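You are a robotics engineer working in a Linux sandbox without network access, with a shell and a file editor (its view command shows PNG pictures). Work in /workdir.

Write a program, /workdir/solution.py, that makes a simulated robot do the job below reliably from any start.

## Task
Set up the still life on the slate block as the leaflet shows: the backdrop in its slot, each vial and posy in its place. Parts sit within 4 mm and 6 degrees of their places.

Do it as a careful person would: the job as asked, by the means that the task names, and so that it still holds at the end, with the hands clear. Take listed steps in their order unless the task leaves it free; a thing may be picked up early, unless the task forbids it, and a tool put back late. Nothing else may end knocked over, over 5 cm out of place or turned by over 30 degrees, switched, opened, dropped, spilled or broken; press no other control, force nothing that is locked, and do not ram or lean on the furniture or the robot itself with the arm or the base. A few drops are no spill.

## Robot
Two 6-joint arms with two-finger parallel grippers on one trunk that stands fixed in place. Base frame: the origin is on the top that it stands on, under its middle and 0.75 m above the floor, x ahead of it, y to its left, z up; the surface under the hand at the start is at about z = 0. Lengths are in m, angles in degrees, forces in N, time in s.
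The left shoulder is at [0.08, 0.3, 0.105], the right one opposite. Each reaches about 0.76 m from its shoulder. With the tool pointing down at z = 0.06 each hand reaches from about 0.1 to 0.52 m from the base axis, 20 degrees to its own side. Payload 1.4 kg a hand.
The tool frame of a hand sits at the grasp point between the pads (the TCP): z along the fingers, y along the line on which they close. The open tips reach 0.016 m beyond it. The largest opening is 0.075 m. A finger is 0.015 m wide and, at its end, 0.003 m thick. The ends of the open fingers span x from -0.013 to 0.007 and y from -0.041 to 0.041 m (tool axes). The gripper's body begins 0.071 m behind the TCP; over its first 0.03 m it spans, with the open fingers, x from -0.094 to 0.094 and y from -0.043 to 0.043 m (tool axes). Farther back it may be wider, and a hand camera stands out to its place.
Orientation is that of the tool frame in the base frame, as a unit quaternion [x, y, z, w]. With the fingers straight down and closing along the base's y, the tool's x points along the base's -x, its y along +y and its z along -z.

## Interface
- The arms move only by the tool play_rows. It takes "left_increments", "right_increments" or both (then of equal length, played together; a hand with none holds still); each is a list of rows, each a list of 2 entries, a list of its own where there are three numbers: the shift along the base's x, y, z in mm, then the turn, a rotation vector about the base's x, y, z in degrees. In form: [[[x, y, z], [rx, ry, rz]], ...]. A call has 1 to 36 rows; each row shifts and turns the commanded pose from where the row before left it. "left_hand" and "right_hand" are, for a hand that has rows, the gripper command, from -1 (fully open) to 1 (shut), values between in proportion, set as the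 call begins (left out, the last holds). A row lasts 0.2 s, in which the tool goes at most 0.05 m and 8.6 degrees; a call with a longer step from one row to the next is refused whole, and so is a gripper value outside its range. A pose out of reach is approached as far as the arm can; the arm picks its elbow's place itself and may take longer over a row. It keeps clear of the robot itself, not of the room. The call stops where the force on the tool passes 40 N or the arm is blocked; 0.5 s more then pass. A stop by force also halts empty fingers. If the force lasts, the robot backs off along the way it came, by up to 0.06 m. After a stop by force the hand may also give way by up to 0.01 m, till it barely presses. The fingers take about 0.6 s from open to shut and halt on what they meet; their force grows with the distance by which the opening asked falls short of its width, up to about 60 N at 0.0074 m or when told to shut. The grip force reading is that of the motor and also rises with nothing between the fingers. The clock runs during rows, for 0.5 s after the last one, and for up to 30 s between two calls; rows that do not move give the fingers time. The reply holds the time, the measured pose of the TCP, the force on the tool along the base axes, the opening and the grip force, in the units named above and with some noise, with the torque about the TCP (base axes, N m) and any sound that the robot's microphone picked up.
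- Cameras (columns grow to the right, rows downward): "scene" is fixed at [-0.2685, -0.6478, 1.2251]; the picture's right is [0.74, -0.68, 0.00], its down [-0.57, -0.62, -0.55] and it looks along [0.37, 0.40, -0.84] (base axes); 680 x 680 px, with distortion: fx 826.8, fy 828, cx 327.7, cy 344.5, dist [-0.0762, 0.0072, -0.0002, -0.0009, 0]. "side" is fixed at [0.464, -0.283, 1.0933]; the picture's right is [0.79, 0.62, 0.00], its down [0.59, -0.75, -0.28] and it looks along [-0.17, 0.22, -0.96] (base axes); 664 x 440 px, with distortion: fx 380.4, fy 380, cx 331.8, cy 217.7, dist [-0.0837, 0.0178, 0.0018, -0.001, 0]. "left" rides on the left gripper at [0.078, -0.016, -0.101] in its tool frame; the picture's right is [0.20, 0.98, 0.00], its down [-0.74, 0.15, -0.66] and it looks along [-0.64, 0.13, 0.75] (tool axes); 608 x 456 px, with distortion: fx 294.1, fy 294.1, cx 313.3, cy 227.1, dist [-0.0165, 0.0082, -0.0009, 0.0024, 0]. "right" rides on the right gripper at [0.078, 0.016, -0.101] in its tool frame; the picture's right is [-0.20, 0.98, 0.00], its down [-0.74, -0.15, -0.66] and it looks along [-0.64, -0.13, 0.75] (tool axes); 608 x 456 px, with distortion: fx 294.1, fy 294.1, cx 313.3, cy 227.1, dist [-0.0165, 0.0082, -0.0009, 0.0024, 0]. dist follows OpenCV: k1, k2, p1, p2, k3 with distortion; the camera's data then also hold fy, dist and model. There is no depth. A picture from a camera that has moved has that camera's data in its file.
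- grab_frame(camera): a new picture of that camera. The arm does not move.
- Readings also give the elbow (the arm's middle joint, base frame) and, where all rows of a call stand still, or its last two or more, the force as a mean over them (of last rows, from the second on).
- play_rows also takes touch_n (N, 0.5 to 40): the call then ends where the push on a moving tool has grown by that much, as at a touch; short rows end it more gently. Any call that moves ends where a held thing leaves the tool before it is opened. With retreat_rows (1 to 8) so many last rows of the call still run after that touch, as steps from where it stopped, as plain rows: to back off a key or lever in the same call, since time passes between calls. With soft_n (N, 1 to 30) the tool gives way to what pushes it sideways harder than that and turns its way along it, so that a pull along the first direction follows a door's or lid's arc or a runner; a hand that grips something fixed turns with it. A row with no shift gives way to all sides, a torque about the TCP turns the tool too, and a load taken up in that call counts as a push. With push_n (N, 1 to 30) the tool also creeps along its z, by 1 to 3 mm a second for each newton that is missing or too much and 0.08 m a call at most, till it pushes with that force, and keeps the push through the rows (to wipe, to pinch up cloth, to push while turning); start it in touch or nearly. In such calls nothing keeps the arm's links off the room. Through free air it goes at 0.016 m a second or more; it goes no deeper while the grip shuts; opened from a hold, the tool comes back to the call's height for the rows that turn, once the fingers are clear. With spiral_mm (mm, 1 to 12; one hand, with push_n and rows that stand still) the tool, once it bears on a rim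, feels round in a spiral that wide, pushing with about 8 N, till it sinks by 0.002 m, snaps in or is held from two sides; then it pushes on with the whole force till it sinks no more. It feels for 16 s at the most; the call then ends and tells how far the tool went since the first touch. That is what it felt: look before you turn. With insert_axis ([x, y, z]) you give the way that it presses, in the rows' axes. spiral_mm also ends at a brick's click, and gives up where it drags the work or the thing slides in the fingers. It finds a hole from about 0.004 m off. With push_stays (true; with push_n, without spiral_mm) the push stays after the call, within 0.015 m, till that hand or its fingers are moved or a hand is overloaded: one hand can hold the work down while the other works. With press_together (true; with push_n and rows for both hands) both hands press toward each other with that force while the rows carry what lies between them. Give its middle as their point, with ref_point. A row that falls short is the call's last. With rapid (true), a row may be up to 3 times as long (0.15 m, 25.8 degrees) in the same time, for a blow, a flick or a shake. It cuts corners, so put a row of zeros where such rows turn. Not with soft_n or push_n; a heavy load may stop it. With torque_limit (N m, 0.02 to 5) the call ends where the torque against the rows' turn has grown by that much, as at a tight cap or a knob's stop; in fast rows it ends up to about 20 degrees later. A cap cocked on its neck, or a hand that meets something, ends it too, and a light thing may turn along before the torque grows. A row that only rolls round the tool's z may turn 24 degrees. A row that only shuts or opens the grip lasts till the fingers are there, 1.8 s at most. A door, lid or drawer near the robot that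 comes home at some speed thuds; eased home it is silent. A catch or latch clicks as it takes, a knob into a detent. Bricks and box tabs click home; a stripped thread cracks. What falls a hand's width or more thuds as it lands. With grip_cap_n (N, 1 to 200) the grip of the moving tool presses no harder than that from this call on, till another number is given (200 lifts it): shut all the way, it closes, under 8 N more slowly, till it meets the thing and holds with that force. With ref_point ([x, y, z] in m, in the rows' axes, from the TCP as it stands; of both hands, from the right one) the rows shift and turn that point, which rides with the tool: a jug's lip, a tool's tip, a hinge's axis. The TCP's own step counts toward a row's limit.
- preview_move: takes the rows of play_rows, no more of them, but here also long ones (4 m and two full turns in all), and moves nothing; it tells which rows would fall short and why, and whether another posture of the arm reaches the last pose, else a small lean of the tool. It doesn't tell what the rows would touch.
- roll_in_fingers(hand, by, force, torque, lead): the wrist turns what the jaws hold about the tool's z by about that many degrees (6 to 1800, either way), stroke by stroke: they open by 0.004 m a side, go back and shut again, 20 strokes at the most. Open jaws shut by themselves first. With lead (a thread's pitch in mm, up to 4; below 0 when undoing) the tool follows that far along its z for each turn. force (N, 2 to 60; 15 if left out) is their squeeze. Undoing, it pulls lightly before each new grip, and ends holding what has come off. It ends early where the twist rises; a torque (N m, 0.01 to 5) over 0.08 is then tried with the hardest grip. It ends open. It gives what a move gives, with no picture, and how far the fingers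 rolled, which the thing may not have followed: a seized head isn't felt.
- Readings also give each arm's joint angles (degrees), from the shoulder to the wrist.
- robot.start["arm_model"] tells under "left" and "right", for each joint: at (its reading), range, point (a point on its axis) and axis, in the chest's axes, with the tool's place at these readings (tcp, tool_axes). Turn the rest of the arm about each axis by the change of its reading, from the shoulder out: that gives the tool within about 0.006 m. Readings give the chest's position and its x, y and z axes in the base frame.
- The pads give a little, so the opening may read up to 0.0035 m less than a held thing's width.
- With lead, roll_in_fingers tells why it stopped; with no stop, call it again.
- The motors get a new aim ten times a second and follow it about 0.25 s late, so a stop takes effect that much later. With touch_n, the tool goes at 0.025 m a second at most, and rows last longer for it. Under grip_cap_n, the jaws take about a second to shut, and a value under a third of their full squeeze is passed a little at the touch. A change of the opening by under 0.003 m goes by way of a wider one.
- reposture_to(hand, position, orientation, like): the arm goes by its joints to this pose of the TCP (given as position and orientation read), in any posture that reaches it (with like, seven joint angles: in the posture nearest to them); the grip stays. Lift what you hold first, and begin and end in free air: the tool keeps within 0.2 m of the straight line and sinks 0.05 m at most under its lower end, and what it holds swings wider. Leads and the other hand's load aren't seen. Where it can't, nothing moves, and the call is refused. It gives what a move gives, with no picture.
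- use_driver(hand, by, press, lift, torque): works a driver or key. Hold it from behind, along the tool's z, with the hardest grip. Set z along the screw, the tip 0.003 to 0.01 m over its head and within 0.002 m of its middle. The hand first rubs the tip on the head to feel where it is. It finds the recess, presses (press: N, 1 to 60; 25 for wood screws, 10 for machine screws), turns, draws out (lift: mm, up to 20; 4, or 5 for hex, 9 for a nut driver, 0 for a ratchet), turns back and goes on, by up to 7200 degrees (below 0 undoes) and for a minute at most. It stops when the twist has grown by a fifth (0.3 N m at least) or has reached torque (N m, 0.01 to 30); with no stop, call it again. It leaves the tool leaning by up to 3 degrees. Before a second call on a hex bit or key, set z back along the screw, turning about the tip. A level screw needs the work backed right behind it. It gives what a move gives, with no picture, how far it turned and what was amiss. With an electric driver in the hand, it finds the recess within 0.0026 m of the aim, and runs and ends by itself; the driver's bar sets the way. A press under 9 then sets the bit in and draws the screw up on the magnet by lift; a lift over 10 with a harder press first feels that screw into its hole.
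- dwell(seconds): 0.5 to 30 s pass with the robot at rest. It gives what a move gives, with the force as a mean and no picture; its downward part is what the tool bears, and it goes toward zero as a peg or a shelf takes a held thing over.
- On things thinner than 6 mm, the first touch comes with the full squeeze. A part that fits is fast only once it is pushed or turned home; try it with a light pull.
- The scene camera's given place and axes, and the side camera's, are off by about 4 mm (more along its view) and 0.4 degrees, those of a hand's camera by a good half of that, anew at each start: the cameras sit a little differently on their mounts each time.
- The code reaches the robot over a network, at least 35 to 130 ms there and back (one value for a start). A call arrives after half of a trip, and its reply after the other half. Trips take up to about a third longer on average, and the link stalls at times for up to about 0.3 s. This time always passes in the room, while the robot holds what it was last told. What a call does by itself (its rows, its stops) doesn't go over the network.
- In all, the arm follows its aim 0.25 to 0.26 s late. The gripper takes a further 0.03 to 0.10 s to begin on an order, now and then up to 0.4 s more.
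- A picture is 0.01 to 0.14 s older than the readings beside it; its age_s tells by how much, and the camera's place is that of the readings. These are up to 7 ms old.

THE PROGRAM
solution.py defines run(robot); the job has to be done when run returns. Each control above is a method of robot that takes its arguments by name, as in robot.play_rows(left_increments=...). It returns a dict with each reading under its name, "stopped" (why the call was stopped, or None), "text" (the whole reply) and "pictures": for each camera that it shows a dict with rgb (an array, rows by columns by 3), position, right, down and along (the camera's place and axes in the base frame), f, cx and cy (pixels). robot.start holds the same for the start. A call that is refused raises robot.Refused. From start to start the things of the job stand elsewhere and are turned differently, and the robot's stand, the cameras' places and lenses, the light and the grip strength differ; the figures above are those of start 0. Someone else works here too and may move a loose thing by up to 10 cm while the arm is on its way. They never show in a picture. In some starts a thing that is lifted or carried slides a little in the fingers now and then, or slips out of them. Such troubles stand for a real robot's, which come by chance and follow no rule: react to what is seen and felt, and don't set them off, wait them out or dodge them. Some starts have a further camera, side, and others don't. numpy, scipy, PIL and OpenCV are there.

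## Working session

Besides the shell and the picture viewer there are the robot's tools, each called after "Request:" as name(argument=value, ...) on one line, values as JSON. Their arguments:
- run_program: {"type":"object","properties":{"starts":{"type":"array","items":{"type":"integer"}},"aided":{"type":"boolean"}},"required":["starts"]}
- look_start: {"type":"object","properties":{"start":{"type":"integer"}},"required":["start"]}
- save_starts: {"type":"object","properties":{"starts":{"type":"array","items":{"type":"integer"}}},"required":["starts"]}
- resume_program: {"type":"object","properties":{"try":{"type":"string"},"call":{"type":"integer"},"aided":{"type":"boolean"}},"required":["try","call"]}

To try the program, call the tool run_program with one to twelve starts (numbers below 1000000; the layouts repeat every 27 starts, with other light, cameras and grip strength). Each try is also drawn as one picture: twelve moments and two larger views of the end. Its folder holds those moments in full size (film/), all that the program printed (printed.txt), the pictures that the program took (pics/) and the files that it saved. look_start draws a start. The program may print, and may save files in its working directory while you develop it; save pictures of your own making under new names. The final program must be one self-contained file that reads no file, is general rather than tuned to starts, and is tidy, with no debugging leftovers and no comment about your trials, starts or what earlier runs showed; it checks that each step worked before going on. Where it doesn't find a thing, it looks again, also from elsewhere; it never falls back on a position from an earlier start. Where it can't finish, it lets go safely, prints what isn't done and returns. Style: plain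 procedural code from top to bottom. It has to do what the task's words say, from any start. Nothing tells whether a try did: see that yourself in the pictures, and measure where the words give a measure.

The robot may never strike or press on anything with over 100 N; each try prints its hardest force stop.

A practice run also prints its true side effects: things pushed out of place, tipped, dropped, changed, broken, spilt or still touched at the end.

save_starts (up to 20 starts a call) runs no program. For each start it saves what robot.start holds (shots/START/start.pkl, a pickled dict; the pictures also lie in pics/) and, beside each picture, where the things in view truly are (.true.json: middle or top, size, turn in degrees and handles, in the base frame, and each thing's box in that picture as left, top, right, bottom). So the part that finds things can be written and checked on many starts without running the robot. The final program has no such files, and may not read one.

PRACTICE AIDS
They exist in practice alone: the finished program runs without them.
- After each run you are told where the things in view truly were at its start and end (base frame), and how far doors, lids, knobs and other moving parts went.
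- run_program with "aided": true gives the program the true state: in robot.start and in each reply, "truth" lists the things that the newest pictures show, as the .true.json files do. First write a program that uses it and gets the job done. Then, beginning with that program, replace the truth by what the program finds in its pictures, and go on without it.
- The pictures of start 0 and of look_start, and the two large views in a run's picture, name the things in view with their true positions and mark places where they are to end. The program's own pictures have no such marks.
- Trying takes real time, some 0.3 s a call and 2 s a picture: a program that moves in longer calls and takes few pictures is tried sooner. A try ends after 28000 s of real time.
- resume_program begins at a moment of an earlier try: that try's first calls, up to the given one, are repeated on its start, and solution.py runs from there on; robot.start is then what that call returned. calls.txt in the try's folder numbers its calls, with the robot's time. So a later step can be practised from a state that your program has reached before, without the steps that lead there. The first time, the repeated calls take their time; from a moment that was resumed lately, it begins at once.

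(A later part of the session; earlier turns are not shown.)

```bash
cd /workdir && cat src/a_kin.py src/b_cam.py src/c_room.py
```

```text
import itertools

import cv2
import numpy as np
from scipy.linalg import block_diag
from scipy.spatial.transform import Rotation

# ---------------------------------------------------------------- frames

UP = np.array([0.0, 0.0, 1.0])
RANDOM = np.random.default_rng(0)


def unit(v):
    v = np.asarray(v, float)
    return v / (np.linalg.norm(v, axis=-1, keepdims=True) + 1e-12)


def turn(vector):
    return Rotation.from_rotvec(vector).as_matrix()


def turn_vector(matrix):
    return Rotation.from_matrix(matrix).as_rotvec()


def frame(rotation=np.eye(3), position=(0, 0, 0)):
    rotation, position = np.asarray(rotation, float), np.asarray(position, float)
    out = np.zeros(np.broadcast_shapes(rotation.shape[:-2], position.shape[:-1]) + (4, 4))
    out[..., :3, :3], out[..., :3, 3], out[..., 3, 3] = rotation, position, 1
    return out


def flat_frame(x, y, yaw, z=0.0):
    return frame(about(2, yaw), (x, y, z))


def inverse(pose):
    back = np.swapaxes(pose[..., :3, :3], -1, -2)
    return frame(back, -(back @ pose[..., :3, 3:])[..., 0])


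def apply(pose, points):
    return np.asarray(points, float) @ pose[:3, :3].T + pose[:3, 3]


def shifted(pose, offset):
    return frame(pose[..., :3, :3], pose[..., :3, 3] + offset)


def nudge(six):
    """The pose for a shift and a rotation vector (..., 6)."""
    six = np.asarray(six, float)
    return frame(turn(six[..., 3:]), six[..., :3])


def six_of(pose):
    return np.concatenate([pose[..., :3, 3], turn_vector(pose[..., :3, :3])], -1)


def adjoint(pose):
    """Takes a small shift and turn from the pose's own axes to those that it is given in."""
    rotation = pose[:3, :3]
    return np.block([[rotation, np.cross(pose[:3, 3], rotation.T).T], [np.zeros((3, 3)), rotation]])


def about(axis, angle):
    """Rotation matrices about a coordinate axis, for any array of angles."""
    angle = np.asarray(angle, float)
    i, j = (axis + 1) % 3, (axis + 2) % 3
    out = np.zeros(angle.shape + (3, 3))
    out[..., axis, axis] = 1
    out[..., i, i] = out[..., j, j] = np.cos(angle)
    out[..., j, i] = np.sin(angle)
    out[..., i, j] = -out[..., j, i]
    return out


def yaw_of(vector):
    return np.arctan2(vector[1], vector[0])


def wrap(angle):
    return (angle + np.pi) % (2 * np.pi) - np.pi


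# ---------------------------------------------------------------- arm kinematics

HANDS = ("left", "right")
OTHER = {"left": "right", "right": "left"}
FOOT = {"left": np.array([0.06, 0.3, 0.0]), "right": np.array([0.06, -0.3, 0.0])}
JOINT_AXIS = (2, 1, 1, 1, 2, 0)
LINK = np.array([[0.02, 0, 0.105], [0, 0, 0.264], [0.245, 0, 0.06], [0.074, 0, 0], [0, 0, 0], [0.1663, 0, -0.044]])
TOOL_AXES = np.array([[0, 0, 1.0], [0, 1, 0], [-1, 0, 0]])
JOINT_LOW = np.radians([-146, -88, -88, -88, -84, -118])
JOINT_HIGH = np.radians([146, 118, 85, 88, 84, 118])
JOINT_LEVER = np.array([0.45, 0.45, 0.4, 0.3, 0.25, 0.18])
PARKED = {hand: np.radians([0, -35, 8, 70, 0, 0]) for hand in HANDS}
LOOKOUT = np.radians([0, -25, -5, 80, 0, 0])

# How each arm's foot and joints are off from their readings, as far as the pictures have shown it.
STAND = {hand: np.eye(4) for hand in HANDS}
JOINT_OFFSET = {hand: np.zeros(6) for hand in HANDS}


def chain(hand, q):
    """Each link's rotation and origin, and the tool's pose, for joint angles q (..., 6)."""
    q = np.asarray(q, float)
    rotation, point = STAND[hand][:3, :3], apply(STAND[hand], FOOT[hand]) + np.zeros(q.shape[:-1] + (3,))
    rotations, points = [], []
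    for k in range(6):
        rotation = rotation @ about(JOINT_AXIS[k], q[..., k])
        rotations.append(rotation)
        points.append(point)
        point = point + rotation @ LINK[k]
    return rotations, points, frame(rotation @ TOOL_AXES, point)


def tool_pose(hand, q):
    return chain(hand, q)[2]


def joints_for(hand, pose):
    """Joint angles for tool poses (..., 4, 4) and the room left to the nearest limit (below 0: out of reach)."""
    pose = inverse(STAND[hand]) @ pose
    flange = pose[..., :3, :3] @ TOOL_AXES.T
    wrist = pose[..., :3, 3] - flange @ LINK[5] - FOOT[hand]
    q1 = np.arctan2(wrist[..., 1], wrist[..., 0])
    local = about(2, -q1) @ flange
    pitch = np.arctan2(-local[..., 2, 0], local[..., 0, 0])
    q5 = np.arcsin(np.clip(local[..., 1, 0], -1, 1))
    q6 = np.arctan2(-local[..., 1, 2], local[..., 1, 1])
    out = np.hypot(wrist[..., 0], wrist[..., 1]) - LINK[0, 0] - LINK[3, 0] * np.cos(pitch)
    high = wrist[..., 2] - LINK[0, 2] + LINK[3, 0] * np.sin(pitch)
    upper, fore = LINK[1, 2], np.linalg.norm(LINK[2])
    cosine = (out ** 2 + high ** 2 - upper ** 2 - fore ** 2) / (2 * upper * fore)
    bend = np.arccos(np.clip(cosine, -1, 1))
    q2 = np.arctan2(out, high) - np.arctan2(fore * np.sin(bend), upper + fore * np.cos(bend))
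    q3 = bend - np.arctan2(LINK[2, 0], LINK[2, 2])
    q = np.stack([q1, q2, q3, wrap(pitch - q2 - q3), q5, q6], -1)
    low, high = JOINT_LOW + np.maximum(JOINT_OFFSET[hand], 0), JOINT_HIGH + np.minimum(JOINT_OFFSET[hand], 0)
    room = np.minimum(np.minimum(q - low, high - q).min(-1), (bend - 0.3) / 3)
    return q, room
from a_kin import *
# ---------------------------------------------------------------- cameras

MOUNT = {"left": nudge([0.0782, -0.0162, -0.101, -0.5996, -0.4877, 1.3039]),
         "right": nudge([0.0782, 0.0162, -0.101, -0.515, -0.6322, 1.69])}


def make_view(name, picture):
    axes = np.array([picture["right"], picture["down"], picture["along"]], float).T
    maps = {"rgb": cv2.GaussianBlur(np.ascontiguousarray(picture["rgb"], np.float32), (0, 0), 0.7)}
    return {"name": name, "maps": maps, "f": np.array([picture["f"], picture.get("fy", picture["f"])], float),
            "c": np.array([picture["cx"], picture["cy"]], float),
            "dist": np.array(picture.get("dist", np.zeros(5)), float),
            "read": frame(turn(turn_vector(axes)), picture["position"]),
            "pose": frame(turn(turn_vector(axes)), picture["position"])}


def pixels(view, local):
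    """Pixels of points given in the camera's frame; far outside the picture for what it cannot see."""
    depth = np.maximum(local[..., 2], 1e-6)
    x, y = np.clip(local[..., 0] / depth, -20, 20), np.clip(local[..., 1] / depth, -20, 20)
    k1, k2, p1, p2, k3 = view["dist"].tolist()
    (fx, fy), (cx, cy) = view["f"].tolist(), view["c"].tolist()
    r2 = np.minimum(x * x + y * y, 2.5)
    gain = 1 + r2 * (k1 + r2 * (k2 + r2 * k3)) + 2 * (p1 * y + p2 * x)
    return np.stack([(x * gain + p2 * r2) * fx + cx, (y * gain + p1 * r2) * fy + cy], -1)


def project(view, points):
    return pixels(view, apply(inverse(view["pose"]), points))


def rays(view, uv):
    """Unit rays through pixels, in the camera's frame."""
    matrix = np.array([[view["f"][0], 0, view["c"][0]], [0, view["f"][1], view["c"][1]], [0, 0, 1]])
    flat = cv2.undistortPoints(np.asarray(uv, float).reshape(-1, 1, 2), matrix, view["dist"])[:, 0]
    return unit(np.c_[flat, np.ones(len(flat))])


def on_level(view, uv, z):
    way = rays(view, uv) @ view["pose"][:3, :3].T
    eye = view["pose"][:3, 3]
    return eye + way * ((z - eye[2]) / np.minimum(way[:, 2:], -1e-3))


def sample(image, uv):
    """Bilinear samples of an image at pixels (..., 2); zero outside."""
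    flat = np.asarray(uv, np.float32).reshape(-1, 2)
    grid = np.zeros((-(-max(len(flat), 1) // 512) * 512, 2), np.float32)
    grid[:len(flat)] = flat
    out = cv2.remap(image, grid.reshape(-1, 512, 2), None, cv2.INTER_LINEAR)
    return out.reshape((-1,) + image.shape[2:])[:len(flat)].reshape(np.shape(uv)[:-1] + image.shape[2:])
from a_kin import *
from b_cam import *
# ---------------------------------------------------------------- the parts and their places

BLOCK_HALF = np.array([0.11, 0.043])
BLOCK_TOP, BLOCK_FLOOR, SLOT_FLOOR = 0.03, 0.01, 0.008
HOLE_PITCH, HOLE_Y, HOLE_RADIUS = 0.065, -0.018, 0.01012
SLOT_Y, SLOT_HALF = 0.031, np.array([0.0908, 0.0018])
BOARD_HALF, BOARD_HEIGHT, BOARD_THICK = 0.09, 0.22, 0.003
VIAL_RADIUS, BORE_RADIUS = 0.01, 0.0073
VIAL_HEIGHT = {"blue": 0.072, "orange": 0.088, "green": 0.056}
STEM_RADIUS, POSY_RESTING, POSY_SLOPE = 0.0055, 0.014, 0.085
TABLE_HALF = np.array([0.6, 0.4])

# The leaflet, seen with the backdrop behind: from the left, yellow in blue, teal in orange, pink in green.
COLUMN = {"blue": -1, "orange": 0, "green": 1, "yellow": -1, "teal": 0, "pink": 1}
VIALS, POSIES = ("blue", "orange", "green"), ("yellow", "teal", "pink")
VIAL_OF = dict(zip(POSIES, VIALS))
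THINGS = ("block", "board") + VIALS + POSIES


def kind_of(name):
    return "vial" if name in VIALS else "posy" if name in POSIES else name


def place_of(name, block):
    """Where a part's frame (at its foot, z along it) is to end."""
    if name == "board":
        return block @ frame(position=(0, SLOT_Y, SLOT_FLOOR))
    return block @ frame(position=(COLUMN[name] * HOLE_PITCH, HOLE_Y, BLOCK_FLOOR + 0.003 * (name in POSIES)))


def holder_of(board):
    return flat_frame(*board[:2, 3], yaw_of(board[:3, 0]))


def mouth_height(name):
    return BLOCK_FLOOR + VIAL_HEIGHT[VIAL_OF[name]] if name in POSIES else BLOCK_TOP


def lying(pose, height, back, slope=0.0):
    """The frame of a long part that lies along a level pose's x, with its foot so far back."""
    return pose @ frame(about(1, np.pi / 2 - slope), (0, 0, height)) @ frame(position=(0, 0, -back))


def on_table(table, points, margin=0.0):
    return (abs(apply(inverse(table), points)[..., :2]) < TABLE_HALF - margin).all(-1)


# ---------------------------------------------------------------- room for the arm

FINGER_BALLS = 0.001 * np.array([(x, y, z, r) for z, y, r, row in (
    (13, 1.5, 3.5, (0,)), (6, 2, 3.5, (1, -5)), (-2, 2.5, 4, (1, -5, -11)), (-11, 3.5, 5, (0, -10, -20)),
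    (-21, 6.5, 7.5, (-2, -15, -28)), (-34, 10, 10.5, (-5, -22, -40)), (-50, 12, 13, (-7, -30, -55)),
    (-61, 12, 13, (-60, -81)), (-72, 11, 13, (-8, -44, -80))) for x in row])
PALM_BALLS = 0.001 * np.array(
    [(x, y, -78, 13) for x in (-8, -26, -44, -62, -80) for y in (-31, 31)]
    + [(x, y, -78, 13) for x in (-8, -80) for y in (-10, 10)]
    + [(-76, y, -100, 17) for y in (-9, 9)] + [(-12, y, -92, 12) for y in (-26, 0, 26)]
    + [(-44, 0, z, 31) for z in (-100, -122, -144, -166)]
    + [(x, 0, -118, 14) for x in (0, 20, 40, 60)])
ARM_BALLS = ((2, [(0, 0, 0, 0.055)] + [(x, 0, 0.06, 0.036) for x in (0.04, 0.08, 0.12, 0.16, 0.2)]),
             (3, [(0, 0, 0, 0.044), (0.03, 0, 0.01, 0.036), (0.072, 0, 0.055, 0.035), (0.072, 0, 0.08, 0.036)]))


def slab(pose, centre, half, rounding=0.0):
    """An obstacle: a box grown by a radius."""
    pose = pose @ frame(position=centre)
    span = np.abs(pose[:3, :3]) @ half + rounding
    return pose[:3, :3], pose[:3, 3], np.asarray(half, float), rounding, span


def rod(a, b, radius):
    along = unit(np.subtract(b, a))
    side = unit(np.cross(along, [0.36, 0.8, 0.48]))
    pose = frame(np.array([side, np.cross(along, side), along]).T, np.add(a, b) / 2)
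    return slab(pose, (0, 0, 0), (0, 0, np.linalg.norm(np.subtract(b, a)) / 2), radius)


def solids(name, pose):
    kind = kind_of(name)
    if kind == "vial":
        return [slab(pose, (0, 0, VIAL_HEIGHT[name] / 2), (0.004, 0.004, VIAL_HEIGHT[name] / 2 - 0.005), 0.006)]
    if kind == "posy":
        return [slab(pose, (0, 0, 0.075), (0, 0, 0.07), 0.008), slab(pose, (0, 0, 0.175), (0, 0, 0.02), 0.027)]
    if kind == "leaflet":
        return [slab(pose @ frame(about(0, -0.505), (0, -0.023, 0.1325)), (0, 0.02, 0), (0.21, 0.02, 0.151), 0.004),
                slab(pose, (0, 0.05, 0.07), (0.21, 0.047, 0.07), 0.004)]
    if kind == "table":
        return [slab(pose, (0, 0.91, 1), (2, 0.5, 1.5)), slab(pose, (1.25, 0, 1), (0.5, 2, 1.5)),
                slab(pose, (-1.18, 0, 0), (0.5, 0.5, 0.28))]
    centre, half = {"unseen": ((1, 0, 0), (1, 2, 0.24)),
                    "block": ((0, 0, 0.015), (0.11, 0.043, 0.015)), "board": ((0, 0, 0.11), (0.09, 0.002, 0.11)),
                    "holder": ((0, 0, 0.013), (0.04, 0.03, 0.013)), "rest": ((0, 0, 0.007), (0.012, 0.1, 0.0075))}[kind]
    return [slab(pose, centre, half)]


def part_balls(name):
    """Balls that cover a carried part, in its own frame."""
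    if name in VIALS:
        return np.array([(0, 0, z, 0.011) for z in np.linspace(0.009, VIAL_HEIGHT[name] - 0.009, 6)])
    if name in POSIES:
        return np.array([(0, 0, z, 0.007) for z in np.arange(0.005, 0.135, 0.012)]
                        + [(0, 0, z, 0.023) for z in (0.155, 0.173, 0.191)])
    return np.array([(x, 0, z, 0.004) for x in np.linspace(-0.087, 0.087, 11) for z in np.linspace(0.003, 0.217, 12)
                     if abs(x) > 0.08 or z < 0.01 or z > 0.21 or abs(abs(x) - 0.035) < 0.005])


def body_solids(hand, other_q):
    """The trunk, both arms' feet and the other arm."""
    rotations, points, tool = chain(OTHER[hand], other_q)
    return [rod((0, 0, 0), (0, 0, 0.06), 0.057), rod((-0.01, 0, 0.11), (-0.161, 0, 0.544), 0.03),
            rod((-0.161, 0, 0.56), (-0.113, 0, 0.669), 0.08),
            *[slab(np.eye(4), foot, (0.037, 0.1, 0.066), 0.005) for foot in FOOT.values()],
            rod(FOOT[hand], FOOT[hand] + [0, 0, 0.1], 0.06), rod(points[0], points[1], 0.06),
            rod(points[1], points[2], 0.056), rod(points[2] + rotations[2] @ [0.03, 0, 0.06], points[3], 0.046),
            rod(points[4], points[4] + rotations[3] @ [0, 0, 0.08], 0.04),
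            rod(points[3], apply(tool, (-0.044, 0, -0.1)), 0.046),
            slab(tool, (-0.044, 0, -0.07), (0.046, 0.06, 0.03), 0.004),
            slab(tool, (-0.02, 0, -0.014), (0.024, 0.045, 0.028), 0.004),
            rod(apply(tool, (0, 0, -0.12)), apply(tool, (0.083, 0, -0.107)), 0.034)]


def arm_balls(hand, q, width, load):
    rotations, points, tool = chain(hand, q)
    finger = FINGER_BALLS + [0, width / 2, 0, 0]
    camera = np.r_[apply(MOUNT[hand], (0, 0, -0.007)), 0.02]
    balls = np.vstack([finger, finger * [1, -1, 1, 1], PALM_BALLS, camera, load])
    centres = [balls[:, :3] @ np.swapaxes(tool[:, :3, :3], 1, 2) + tool[:, None, :3, 3]]
    radii = [balls[:, 3]]
    for k, link in ARM_BALLS:
        link = np.array(link)
        centres.append(link[:, :3] @ np.swapaxes(rotations[k], 1, 2) + points[k][:, None])
        radii.append(link[:, 3])
    return np.concatenate(centres, 1), np.concatenate(radii), len(balls), points


def gap_to_rod(centres, a, b):
    along, offset = (b - a)[:, None], centres - a[:, None]
    share = np.clip((offset * along).sum(-1) / (along * along).sum(-1), 0, 1)
    return np.linalg.norm(offset - share[..., None] * along, axis=-1)


def clearance(hand, q, obstacles, width, load=np.zeros((0, 4)), limit=0.04):
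    """For each posture, the least gap between the arm with its load and the room, up to a limit."""
    centres, radii, in_hand, points = arm_balls(hand, np.atleast_2d(q), width, load)
    gaps = np.minimum(centres[..., 2] - radii + 0.008 * (radii < 0.0036), limit)
    some = np.r_[0:in_hand - len(load):3, in_hand - len(load) - 1:in_hand]
    own = (gap_to_rod(centres[:, some], points[1], points[2]) - radii[some] - 0.045).min(1)
    some = np.r_[in_hand - len(load) - 1:in_hand]
    own = np.minimum(own, (gap_to_rod(centres[:, some], centres[:, in_hand + 1], points[3]) - radii[some] - 0.035).min(1))
    own = np.minimum(own, np.einsum("ni,ni->n", points[4] - points[0], unit((points[1] - points[0]) @ STAND[hand][:3, :3] * [1, 1, 0])) - 0.05)
    flat, flat_gaps = centres.reshape(-1, 3), gaps.reshape(-1)
    x, y, z = np.ascontiguousarray(flat.T, np.float32)
    reach = np.tile(radii + limit, len(centres)).astype(np.float32)
    for rotation, centre, half, rounding, span in obstacles:
        (cx, cy, cz), (sx, sy, sz) = centre.tolist(), span.tolist()
        near = np.flatnonzero(np.maximum(np.maximum(abs(x - cx) - sx, abs(y - cy) - sy), abs(z - cz) - sz) < reach)
        if len(near):
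            beyond = np.maximum(np.abs((flat[near] - centre) @ rotation) - half, 0)
            gap = np.sqrt(np.einsum("ij,ij->i", beyond, beyond)) - rounding - reach[near] + limit
            flat_gaps[near] = np.minimum(flat_gaps[near], gap)
    return np.minimum(flat_gaps.reshape(gaps.shape).min(1), own)
```

```bash
cd /workdir && cat src/d_see.py
```

```text
from c_room import *
# ---------------------------------------------------------------- what the pictures show

# Colour classes as (hue, half range, least saturation), and contrasts as weights on log red, green and blue.
HUES = {"blue": (221, 20, 0.3), "green": (108, 28, 0.33), "orange": (19, 8, 0.55), "teal": (172, 20, 0.35),
        "pink": (346, 13, 0.42), "yellow": (42, 9, 0.66), "straw": (36, 12, 0.44), "wood": (31, 7, 0.44)}
CONTRASTS = {"dark": (-1, -1, -1), "light": (1.4, 1.4, 1.4), "pale": (-8, 0, 8), "warm": (3.3, 0, -3.3),
             "paper": (-1, 0, 5), "bluer": (-3.3, 0, 3.3), "greener": (-6, 6, 0), "redder": (5, -5, 0),
             "any": (-8, 0, 8)}
EDGE_DOUBT = {"block": 0.15, "board": 0.4, "vial": 0.25, "posy": 0.45}
GLASS = {"blue": "bluer", "green": "greener", "orange": "redder"}
FINGER_HULL = 0.001 * np.array([(3, 0, 16), (-3, 0, 16), (3, 3, 16), (-3, 3, 16), (4, 0, -60), (4, 24, -42),
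                                (4, 24, -85), (-60, 0, -40), (-92, 0, -50), (-92, 24, -85)])


def feature(rgb, key):
    """A colour class (0 to 1) or a contrast (about 1 across a clear edge) of colours (n, m, 3)."""
    if key in CONTRASTS:
        return np.log(rgb + 12) @ np.array(CONTRASTS[key], np.float32)
    hue, spread, least = HUES[key]
    hsv = cv2.cvtColor(rgb.astype(np.float32) / 255, cv2.COLOR_RGB2HSV)
    return (np.clip((spread - abs((hsv[..., 0] - hue + 180) % 360 - 180)) / 4 + 0.5, 0, 1)
            * np.clip((hsv[..., 1] - least) / 0.12 + 0.5, 0, 1) * np.clip(hsv[..., 2] / 0.08 - 1, 0, 1))


def feature_map(view, key):
    if key not in view["maps"]:
        view["maps"][key] = feature(view["maps"]["rgb"], key)
    return view["maps"][key]


def corners(x, y, z):
    return np.array([(a, b, c) for a in x for b in y for c in z], float)


def mask_robot(view, joints, widths, mount):
    """Marks the pixels that the robot does not cover."""
    hidden = np.zeros(view["maps"]["rgb"].shape[:2], np.uint8)
    balls = [np.c_[np.linspace(a, b, count), np.full(count, radius)] for a, b, radius, count in (
        ((0, 0, 0.02), (0, 0, 0.06), 0.05, 2), ((-0.01, 0, 0.11), (-0.161, 0, 0.544), 0.018, 30),
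        ((-0.161, 0, 0.544), (-0.161, 0, 0.7), 0.02, 8), ((-0.113, -0.025, 0.669), (-0.113, 0.025, 0.669), 0.05, 2))]
    for hand in HANDS:
        if hand == view["name"]:
            half = widths[hand] / 2
            finger = FINGER_HULL + [0, half, 0]
            for hull in (finger, finger * [1, -1, 1], corners((-0.09, 0.004), (-0.043, 0.043), (-0.1, -0.066)),
                         corners((-0.02, 0.004), (-half, 0.04 - half), (-0.07, -0.058))):
                outline = pixels(view, apply(inverse(mount), hull)).astype(np.int32)
                cv2.fillConvexPoly(hidden, cv2.convexHull(outline), 1)
        else:
            centres, radii, _, points = arm_balls(hand, joints[hand][None], widths[hand], np.zeros((0, 4)))
            balls += [np.c_[centres[0], radii], np.c_[np.linspace(points[1][0], points[2][0], 9), np.full(9, 0.042)],
                      [np.r_[FOOT[hand] + [0, 0, 0.05], 0.05]]]
    balls = np.vstack(balls)
    local = apply(inverse(view["pose"]), balls[:, :3])
    for uv, point, radius in zip(pixels(view, local), local, balls[:, 3]):
        if point[2] > 0.5 * np.linalg.norm(point):
            size = view["f"][0] * (radius + 0.006) * np.linalg.norm(point) / point[2] ** 2
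            cv2.circle(hidden, (int(uv[0]), int(uv[1])), int(size), 1, -1)
    hidden[[0, -1]], hidden[:, [0, -1]] = 1, 1
    view["maps"]["free"] = 1 - cv2.dilate(hidden, np.ones((5, 5), np.uint8))


# An outline is a list of strokes: points, outward normals, tangents, how deep the inside is, and its feature.

def stroke(a, b, normal, count, key, depth=1.0):
    share = (np.arange(count)[:, None] + 0.5) / count
    return (np.array(a) * (1 - share) + np.array(b) * share, np.tile(np.array(normal, float), (count, 1)),
            np.tile(unit(np.subtract(b, a)), (count, 1)), depth, key)


def ring(centre, radius, count, key):
    angle = np.arange(count) * 2 * np.pi / count
    normal = np.c_[np.cos(angle), np.sin(angle), 0 * angle]
    return centre + radius * normal, normal, np.cross(UP, normal), radius, key


def rectangle(centre, u, v, counts, key):
    centre, u, v = np.array(centre), np.array(u), np.array(v)
    return [stroke(centre + s * b - a, centre + s * b + a, s * unit(b), count, key, np.linalg.norm(b))
            for a, b, count in ((u, v, counts[0]), (v, u, counts[1])) for s in (-1, 1)]


def flanks(radius, low, high, count, key):
    """Both sides of a round thing that is seen from along -y."""
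    return [stroke((s * radius, 0, low), (s * radius, 0, high), (s, 0, 0), count, key, radius) for s in (-1, 1)]


def cap(z, way, key, half=0.003, count=1, y=0.0):
    return stroke((-half, y, z), (half, y, z), (0, 0, way), count, key)


def hole_rings(count):
    return [ring(np.array([k * HOLE_PITCH, HOLE_Y, BLOCK_TOP]), HOLE_RADIUS, count, "dark") for k in (-1, 0, 1)]


def rough_outline(name):
    kind = kind_of(name)
    if kind == "vial":
        return flanks(0.009, 0.003, VIAL_HEIGHT[name] - 0.006, 4, name) + [
            cap(-0.002, -1, name), cap(VIAL_HEIGHT[name], 1, name)]
    if kind == "posy":
        return flanks(0.017, 0.15, 0.195, 4, name) + flanks(0.005, 0.0, 0.12, 6, "straw") + [
            cap(0, -1, "straw"), cap(0.2, 1, name, 0.008, 2)]
    if kind == "block":
        return (rectangle((0, 0, BLOCK_TOP), (BLOCK_HALF[0], 0, 0), (0, BLOCK_HALF[1], 0), (5, 2), "pale") + hole_rings(4)
                + rectangle((0, SLOT_Y, BLOCK_TOP), (SLOT_HALF[0], 0, 0), (0, SLOT_HALF[1], 0), (5, 1), "dark")[:1])
    if kind == "board":
        return rectangle((0, 0, BOARD_HEIGHT / 2), (BOARD_HALF, 0, 0), (0, 0, BOARD_HEIGHT / 2), (6, 6), "pale")[1:] + [
            stroke((s * 0.05, 0, 0), (s * 0.09, 0, 0), (0, 0, -1), 1, "pale") for s in (-1, 1)] + [
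            stroke((-0.04, s * 0.032, 0.003), (0.04, s * 0.032, 0.003), (0, s * 0.8, -0.6), 3, "wood") for s in (-1, 1)]
    if kind == "leaflet":
        return rectangle((0, -0.023, 0.1325), (0.21, 0, 0), (0, 0.0735, 0.1325), (8, 6), "paper")
    if kind == "table":
        return rectangle((0, 0, 0), (TABLE_HALF[0] - 0.008, 0, 0), (0, TABLE_HALF[1] - 0.008, 0), (18, 10), "light")
    return rectangle((0, 0, 0.012), (0.013, 0, 0), (0, 0.1, 0), (1, 6), "wood")


def facing(poses, eye):
    """The turn about a round thing's own axis that has it seen from along -y."""
    local = np.einsum("...ij,...i->...j", poses[..., :3, :3], eye - poses[..., :3, 3])
    return about(2, np.arctan2(local[..., 0], -local[..., 1]))


def fine_outline(name, pose, view):
    eye = view["pose"][:3, 3]
    local = apply(inverse(pose), eye)
    pixel = np.linalg.norm(local) / view["f"][0]
    strokes = []
    if name == "block":
        slot = max(SLOT_HALF[1], 1.1 * pixel / max(unit(local[1:])[1], 0.3))
        strokes = hole_rings(24) + rectangle((0, SLOT_Y, BLOCK_TOP), (SLOT_HALF[0], 0, 0), (0, slot, 0), (24, 2), "dark")
        for points, normal, tangent, depth, _ in rectangle(
                (0, 0, BLOCK_TOP), (BLOCK_HALF[0], 0, 0), (0, BLOCK_HALF[1], 0), (24, 12), ""):
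            side_seen = unit(local - points.mean(0)) @ normal[0]
            if side_seen < -0.01:
                strokes.append((points, normal, tangent, depth, "dark"))
            elif side_seen > 0.5 * np.linalg.norm(local):
                strokes += [(points, normal, tangent, depth, "any"), (points * [1, 1, 0], 0 * normal - UP, tangent, depth, "dark")]
        return strokes
    if name == "board":
        near = np.array([0, np.sign(local[1]) * BOARD_THICK / 2, 0])
        for points, normal, tangent, depth, key in rectangle(
                (0, 0, BOARD_HEIGHT / 2), (BOARD_HALF, 0, 0), (0, 0, BOARD_HEIGHT / 2), (40, 40), "any"):
            rim_seen = unit(local - points.mean(0)) @ normal[0]
            if rim_seen * BOARD_THICK > 1.5 * pixel and pose[2, :3] @ normal[0] > 0.7:
                strokes += [(points - near, normal, tangent, depth, "light"), (points + near, normal, tangent, depth, "dark")]
            else:
                strokes.append((points - near * np.sign(rim_seen), normal, tangent, depth, key))
        return strokes
    if name in VIALS:
        top = np.array([0, 0, VIAL_HEIGHT[name]])
        steep = unit(local - top)[2]
        for points, normal, tangent, depth, key in (ring(top, BORE_RADIUS, 24, "dark"), ring(top, VIAL_RADIUS, 24, "light")):
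            wide = (VIAL_RADIUS - BORE_RADIUS) * steep > 2.5 * pixel * np.hypot(normal[:, 1], steep * normal[:, 0]) + 0.0005
            strokes.append((points[wide], normal[wide], tangent[wide], depth, key))
        round_parts = [(VIAL_RADIUS, 0.004, top[2] - 0.004, 16, GLASS[name])]
        points, normal, tangent, depth, key = ring(np.zeros(3), VIAL_RADIUS, 24, GLASS[name])
        front = normal[:, 1] * np.sign(local[2]) < -0.45
        strokes.append((points[front], normal[front] - UP, tangent[front], depth, key))
    else:
        round_parts = [(0.005, 0.018, 0.09, 20, "warm"), (0.0058, 0.007, 0.014, 3, "warm"), (0.0058, 0.094, 0.115, 8, "warm")]
        steep = unit(local)[2]
        strokes.append(cap(0, -1, "warm", 0.003, 5, -0.004 * np.sign(steep)))
    away = np.hypot(local[0], local[1])
    for radius, low, high, count, key in round_parts:
        if away > 3 * radius:
            strokes += [(points * [np.sqrt(1 - (radius / away) ** 2), 1, 1] - [0, radius ** 2 / away, 0], *rest)
                        for points, *rest in flanks(radius, low, high, count, key)]
    spin = facing(pose, eye).T
    return [(points @ spin, normal @ spin, tangent @ spin, depth, key) for points, normal, tangent, depth, key in strokes]


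def match(views, name, poses, gap):
    """How well each pose's outline parts the thing's colour from its surroundings, and how much of it is in view."""
    strokes = rough_outline(name)
    count = sum(len(s[0]) for s in strokes)
    total, seen = np.zeros(len(poses)), np.zeros(len(poses))
    for view in views:
        rotation = poses[:, :3, :3]
        if name in COLUMN:
            rotation = rotation @ facing(poses, view["pose"][:3, 3])
        rotation = (np.swapaxes(rotation, 1, 2) @ view["pose"][:3, :3]).astype(np.float32)
        origin = apply(inverse(view["pose"]), poses[:, None, :3, 3]).astype(np.float32)
        for points, normal, _, depth, key in strokes:
            probes = np.vstack([points - normal * min(gap, depth), points + normal * gap]).astype(np.float32)
            uv = pixels(view, probes @ rotation + origin).reshape(len(poses), 2, -1, 2)
            value, free = sample(feature_map(view, key), uv), sample(view["maps"]["free"], uv)
            free = free[:, 0] * free[:, 1]
            total += (np.clip(value[:, 0] - value[:, 1], -0.5, 1) * free).sum(1)
            seen += free.sum(1)
    return total / (seen + 0.6 * count), seen / count


def search(views, name, poses, spread, hinge=np.eye(4), gap=0.012):
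    """The pose that matches best, starting from these and varying them about the hinge in ever finer steps."""
    score = np.concatenate([match(views, name, poses[k:k + 20000], gap)[0] for k in range(0, len(poses), 20000)])
    for keep in (60, 20, 6, 2, 1):
        poses = poses[np.argsort(-score)[:keep]]
        steps = RANDOM.uniform(-1, 1, (max(60, 600 // len(poses)), 6)) @ spread.T
        steps[0] = 0
        trials = poses[:, None] @ (hinge @ nudge(steps) @ inverse(hinge))
        gap, spread = max(0.7 * gap, 0.004), 0.55 * spread
        score = match(views, name, trials.reshape(-1, 4, 4), gap)[0].reshape(len(poses), -1)
        poses, score = trials[np.arange(len(poses)), score.argmax(1)], score.max(1)
    return poses[0], score[0]


def level_poses(places, yaws, z=0.0):
    places = np.c_[places[:, :2], np.full(len(places), z)]
    return frame(about(2, np.radians(yaws))[None], places[:, None]).reshape(-1, 4, 4)


def grid(x, y, step):
    return np.stack(np.meshgrid(np.arange(*x, step), np.arange(*y, step), [0.0]), -1).reshape(-1, 3)


def coloured_places(views, key, table, z, count):
    """The spots at this height over the table that most look like the colour."""
    places = apply(table, grid((-0.59, 0.59), (-0.39, 0.39), 0.006)) + z * UP
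    total, seen = 0.0, 0.5
    for view in views:
        uv = project(view, places)
        free = sample(view["maps"]["free"], uv)
        total, seen = total + sample(feature_map(view, key), uv) * free, seen + free
    return places[np.argsort(-total / seen)[:count]]


def find_table(views):
    poses = level_poses(grid((0.0, 0.5), (-0.4, 0.4), 0.02), np.arange(-150, -29, 2.5))
    feet = np.einsum("nij,nki->nkj", poses[:, :2, :2], np.array([[0.06, 0.3], [0.06, -0.3], [0, 0]]) - poses[:, None, :2, 3])
    poses = poses[(abs(feet) < TABLE_HALF).all((1, 2))]
    return search(views, "table", poses, np.diag([0.015, 0.015, 0, 0, 0, 0.025]), gap=0.025)


def find_anywhere(views, name, table):
    """The best match for a thing as it stands or lies anywhere on the table."""
    if name == "leaflet":
        poses = table @ level_poses(grid((-0.45, 0.45), (-0.1, 0.33), 0.02), np.arange(-30, 31, 5))
        return search(views, name, poses, np.diag([0.015, 0.015, 0, 0, 0, 0.06]), gap=0.025)
    if name == "block":
        places = apply(table, grid((-0.55, 0.55), (-0.35, 0.35), 0.012)) + BLOCK_TOP * UP
        total, seen = 0.0, 0.5
        for view in views:
            uv = project(view, places)
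            free = sample(view["maps"]["free"], uv) > 0
            slate = sample(feature_map(view, "pale"), uv) + 0.3 * sample(feature_map(view, "dark"), uv)
            if free.any():
                total, seen = total + np.clip(slate - np.median(slate[free]), 0, 1.5) * free, seen + free
        places = places[np.argsort(-total / seen)[:900]]
        return search(views, name, level_poses(places, np.arange(0, 360, 8)), np.diag([0.008, 0.008, 0, 0, 0, 0.08]))
    if name == "board":
        places = coloured_places(views, "wood", table, 0.015, 700)
        places = np.unique(np.round((places[:, None] + grid((-0.03, 0.04), (-0.03, 0.04), 0.01)).reshape(-1, 3) / 0.012), axis=0)
        return search(views, name, level_poses(places * 0.012, np.arange(0, 180, 7.5), 0.006), np.diag([0.008, 0.008, 0, 0.01, 0, 0.08]), gap=0.015)
    if name == "rest":
        poses = level_poses(coloured_places(views, "wood", table, 0.014, 600), np.arange(0, 180, 5))
        return search(views, name, poses, np.diag([0.005, 0.008, 0, 0, 0, 0.05]))
    if name in VIALS:
        poses = level_poses(coloured_places(views, name, table, VIAL_HEIGHT[name] / 2, 400), [0])
        return search(views, name, poses, np.diag([0.005, 0.005, 0, 0, 0, 0]))
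    poses = lying(level_poses(coloured_places(views, name, table, 0.022, 120), np.arange(0, 360, 3)), 0.02, 0.175)
    return search(views, name, poses, np.diag([0, 0.005, 0.008, 0.04, 0, 0]), frame(position=(0, 0, 0.12)))


def candidates(views, name, table):
    return [(find_anywhere(views, name, table)[0], None)]


def in_sight(eye, points, blockers):
    """Which points no obstacle hides from the eye."""
    clear = np.ones(np.broadcast_shapes(np.shape(eye), np.shape(points))[:-1], bool)
    for rotation, centre, half, rounding, _ in blockers:
        start, way = (eye - centre) @ rotation, (points - eye) @ rotation + 1e-12
        a, b = (-half - rounding - 0.002 - start) / way, (half + rounding + 0.002 - start) / way
        enter, leave = np.minimum(a, b).max(-1), np.maximum(a, b).min(-1)
        clear &= (enter > leave) | (enter > 0.995) | (leave < 0)
    return clear


def trace(view, to_camera, strokes, reach):
    """For each point of an outline, the nearest fitting edge in the picture: its pixel, its normal, seen, found."""
    points, normal, tangent = (np.vstack([s[k] for s in strokes]) for k in range(3))
    weights = np.vstack([np.tile(CONTRASTS[s[4]], (len(s[0]), 1)) for s in strokes])
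    uv = pixels(view, apply(to_camera, points))
    along = unit(pixels(view, apply(to_camera, points + 1e-4 * tangent)) - uv)
    across = np.c_[-along[:, 1], along[:, 0]]
    across *= np.where(((pixels(view, apply(to_camera, points + 1e-4 * normal)) - uv) * across).sum(1) < 0, -1, 1)[:, None]
    steps = np.arange(-reach - 1.5, reach + 1.6, 0.5)
    line = uv[:, None] + across[:, None] * steps[:, None]
    rgb = sum(sample(view["maps"]["rgb"], line + k * along[:, None]) for k in (-1, 0, 1)) / 3
    slope = np.linalg.norm(rgb[:, 2:] - rgb[:, :-2], axis=2)
    before, here, after = slope[:, 1:-3], slope[:, 2:-2], slope[:, 3:-1]
    tone = np.einsum("nsc,nc->ns", np.log(rgb + 12), weights)
    contrast = np.clip(tone[:, :-6] - tone[:, 6:], 0.4 * np.concatenate([[s[4] == "any"] * len(s[0]) for s in strokes])[:, None], 1)
    merit = ((here >= before) & (here > after) & (here > 5) & (contrast > 0.15)) * contrast * np.minimum(here / 14, 1)
    merit = merit * np.exp(-(steps[3:-3] / reach) ** 2)
    pick = (np.arange(len(uv)), merit.argmax(1))
    offset = steps[3:-3][pick[1]] + 0.25 * (before - after)[pick] / np.minimum((before - 2 * here + after)[pick], -1e-6)
    seen = sample(view["maps"]["free"], line).min(1) > 0
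    return points, uv + across * offset[:, None], across, seen, seen & (merit[pick] > 0)


def fit(view, name, pose, spread, blockers, start):
    """Fits a thing's outline to the edges in a view, within the spread about its expected pose; each stroke may be a little off."""
    x, prior = six_of(inverse(pose) @ start), np.linalg.inv(spread)
    to_camera = inverse(view["pose"]) @ pose
    for reach in (6, 3, 2, 2):
        now = pose @ nudge(x)
        strokes = fine_outline(name, now, view)
        points, uv, across, seen, found = trace(view, to_camera @ nudge(x), strokes, reach)
        seen &= in_sight(view["pose"][:3, 3], apply(now, points), blockers)
        member = np.repeat(np.eye(len(strokes)), [len(s[0]) for s in strokes], 0)
        points, uv, across, member = (values[found & seen] for values in (points, uv, across, member))
        varied = to_camera @ nudge(x + 1e-6 * np.eye(7, 6))
        misses = ((pixels(view, points @ np.swapaxes(varied[:, :3, :3], 1, 2) + varied[:, None, :3, 3]) - uv) * across).sum(-1)
        miss, slopes = misses[6], (misses[:6] - misses[6]).T / 1e-6
        for softness in (0.6, 0.4, 0.3, 0.25, 0.25):
            shared = member * (6 / (1 + (miss / (softness * reach)) ** 2))[:, None]
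            weight = np.diag(shared.sum(1)) - shared / (shared.sum(0) + EDGE_DOUBT[kind_of(name)] ** -2) @ shared.T
            information = slopes.T @ weight @ slopes
            step = np.linalg.solve(information + prior, slopes.T @ weight @ miss + prior @ x)
            x, miss = x - step, miss - slopes @ step
    hits, own = int((abs(miss) < 0.7 + EDGE_DOUBT[kind_of(name)]).sum()), block_diag(turn(x[3:]), turn(x[3:] / 2))
    return {"pose": pose @ nudge(x), "hits": hits, "visible": int(seen.sum()), "share": hits / max(seen.sum(), 1),
            "information": own.T @ information @ own,
            "rest": own.T @ np.linalg.solve(information + 0.1 * prior, slopes.T @ weight @ miss)}
```

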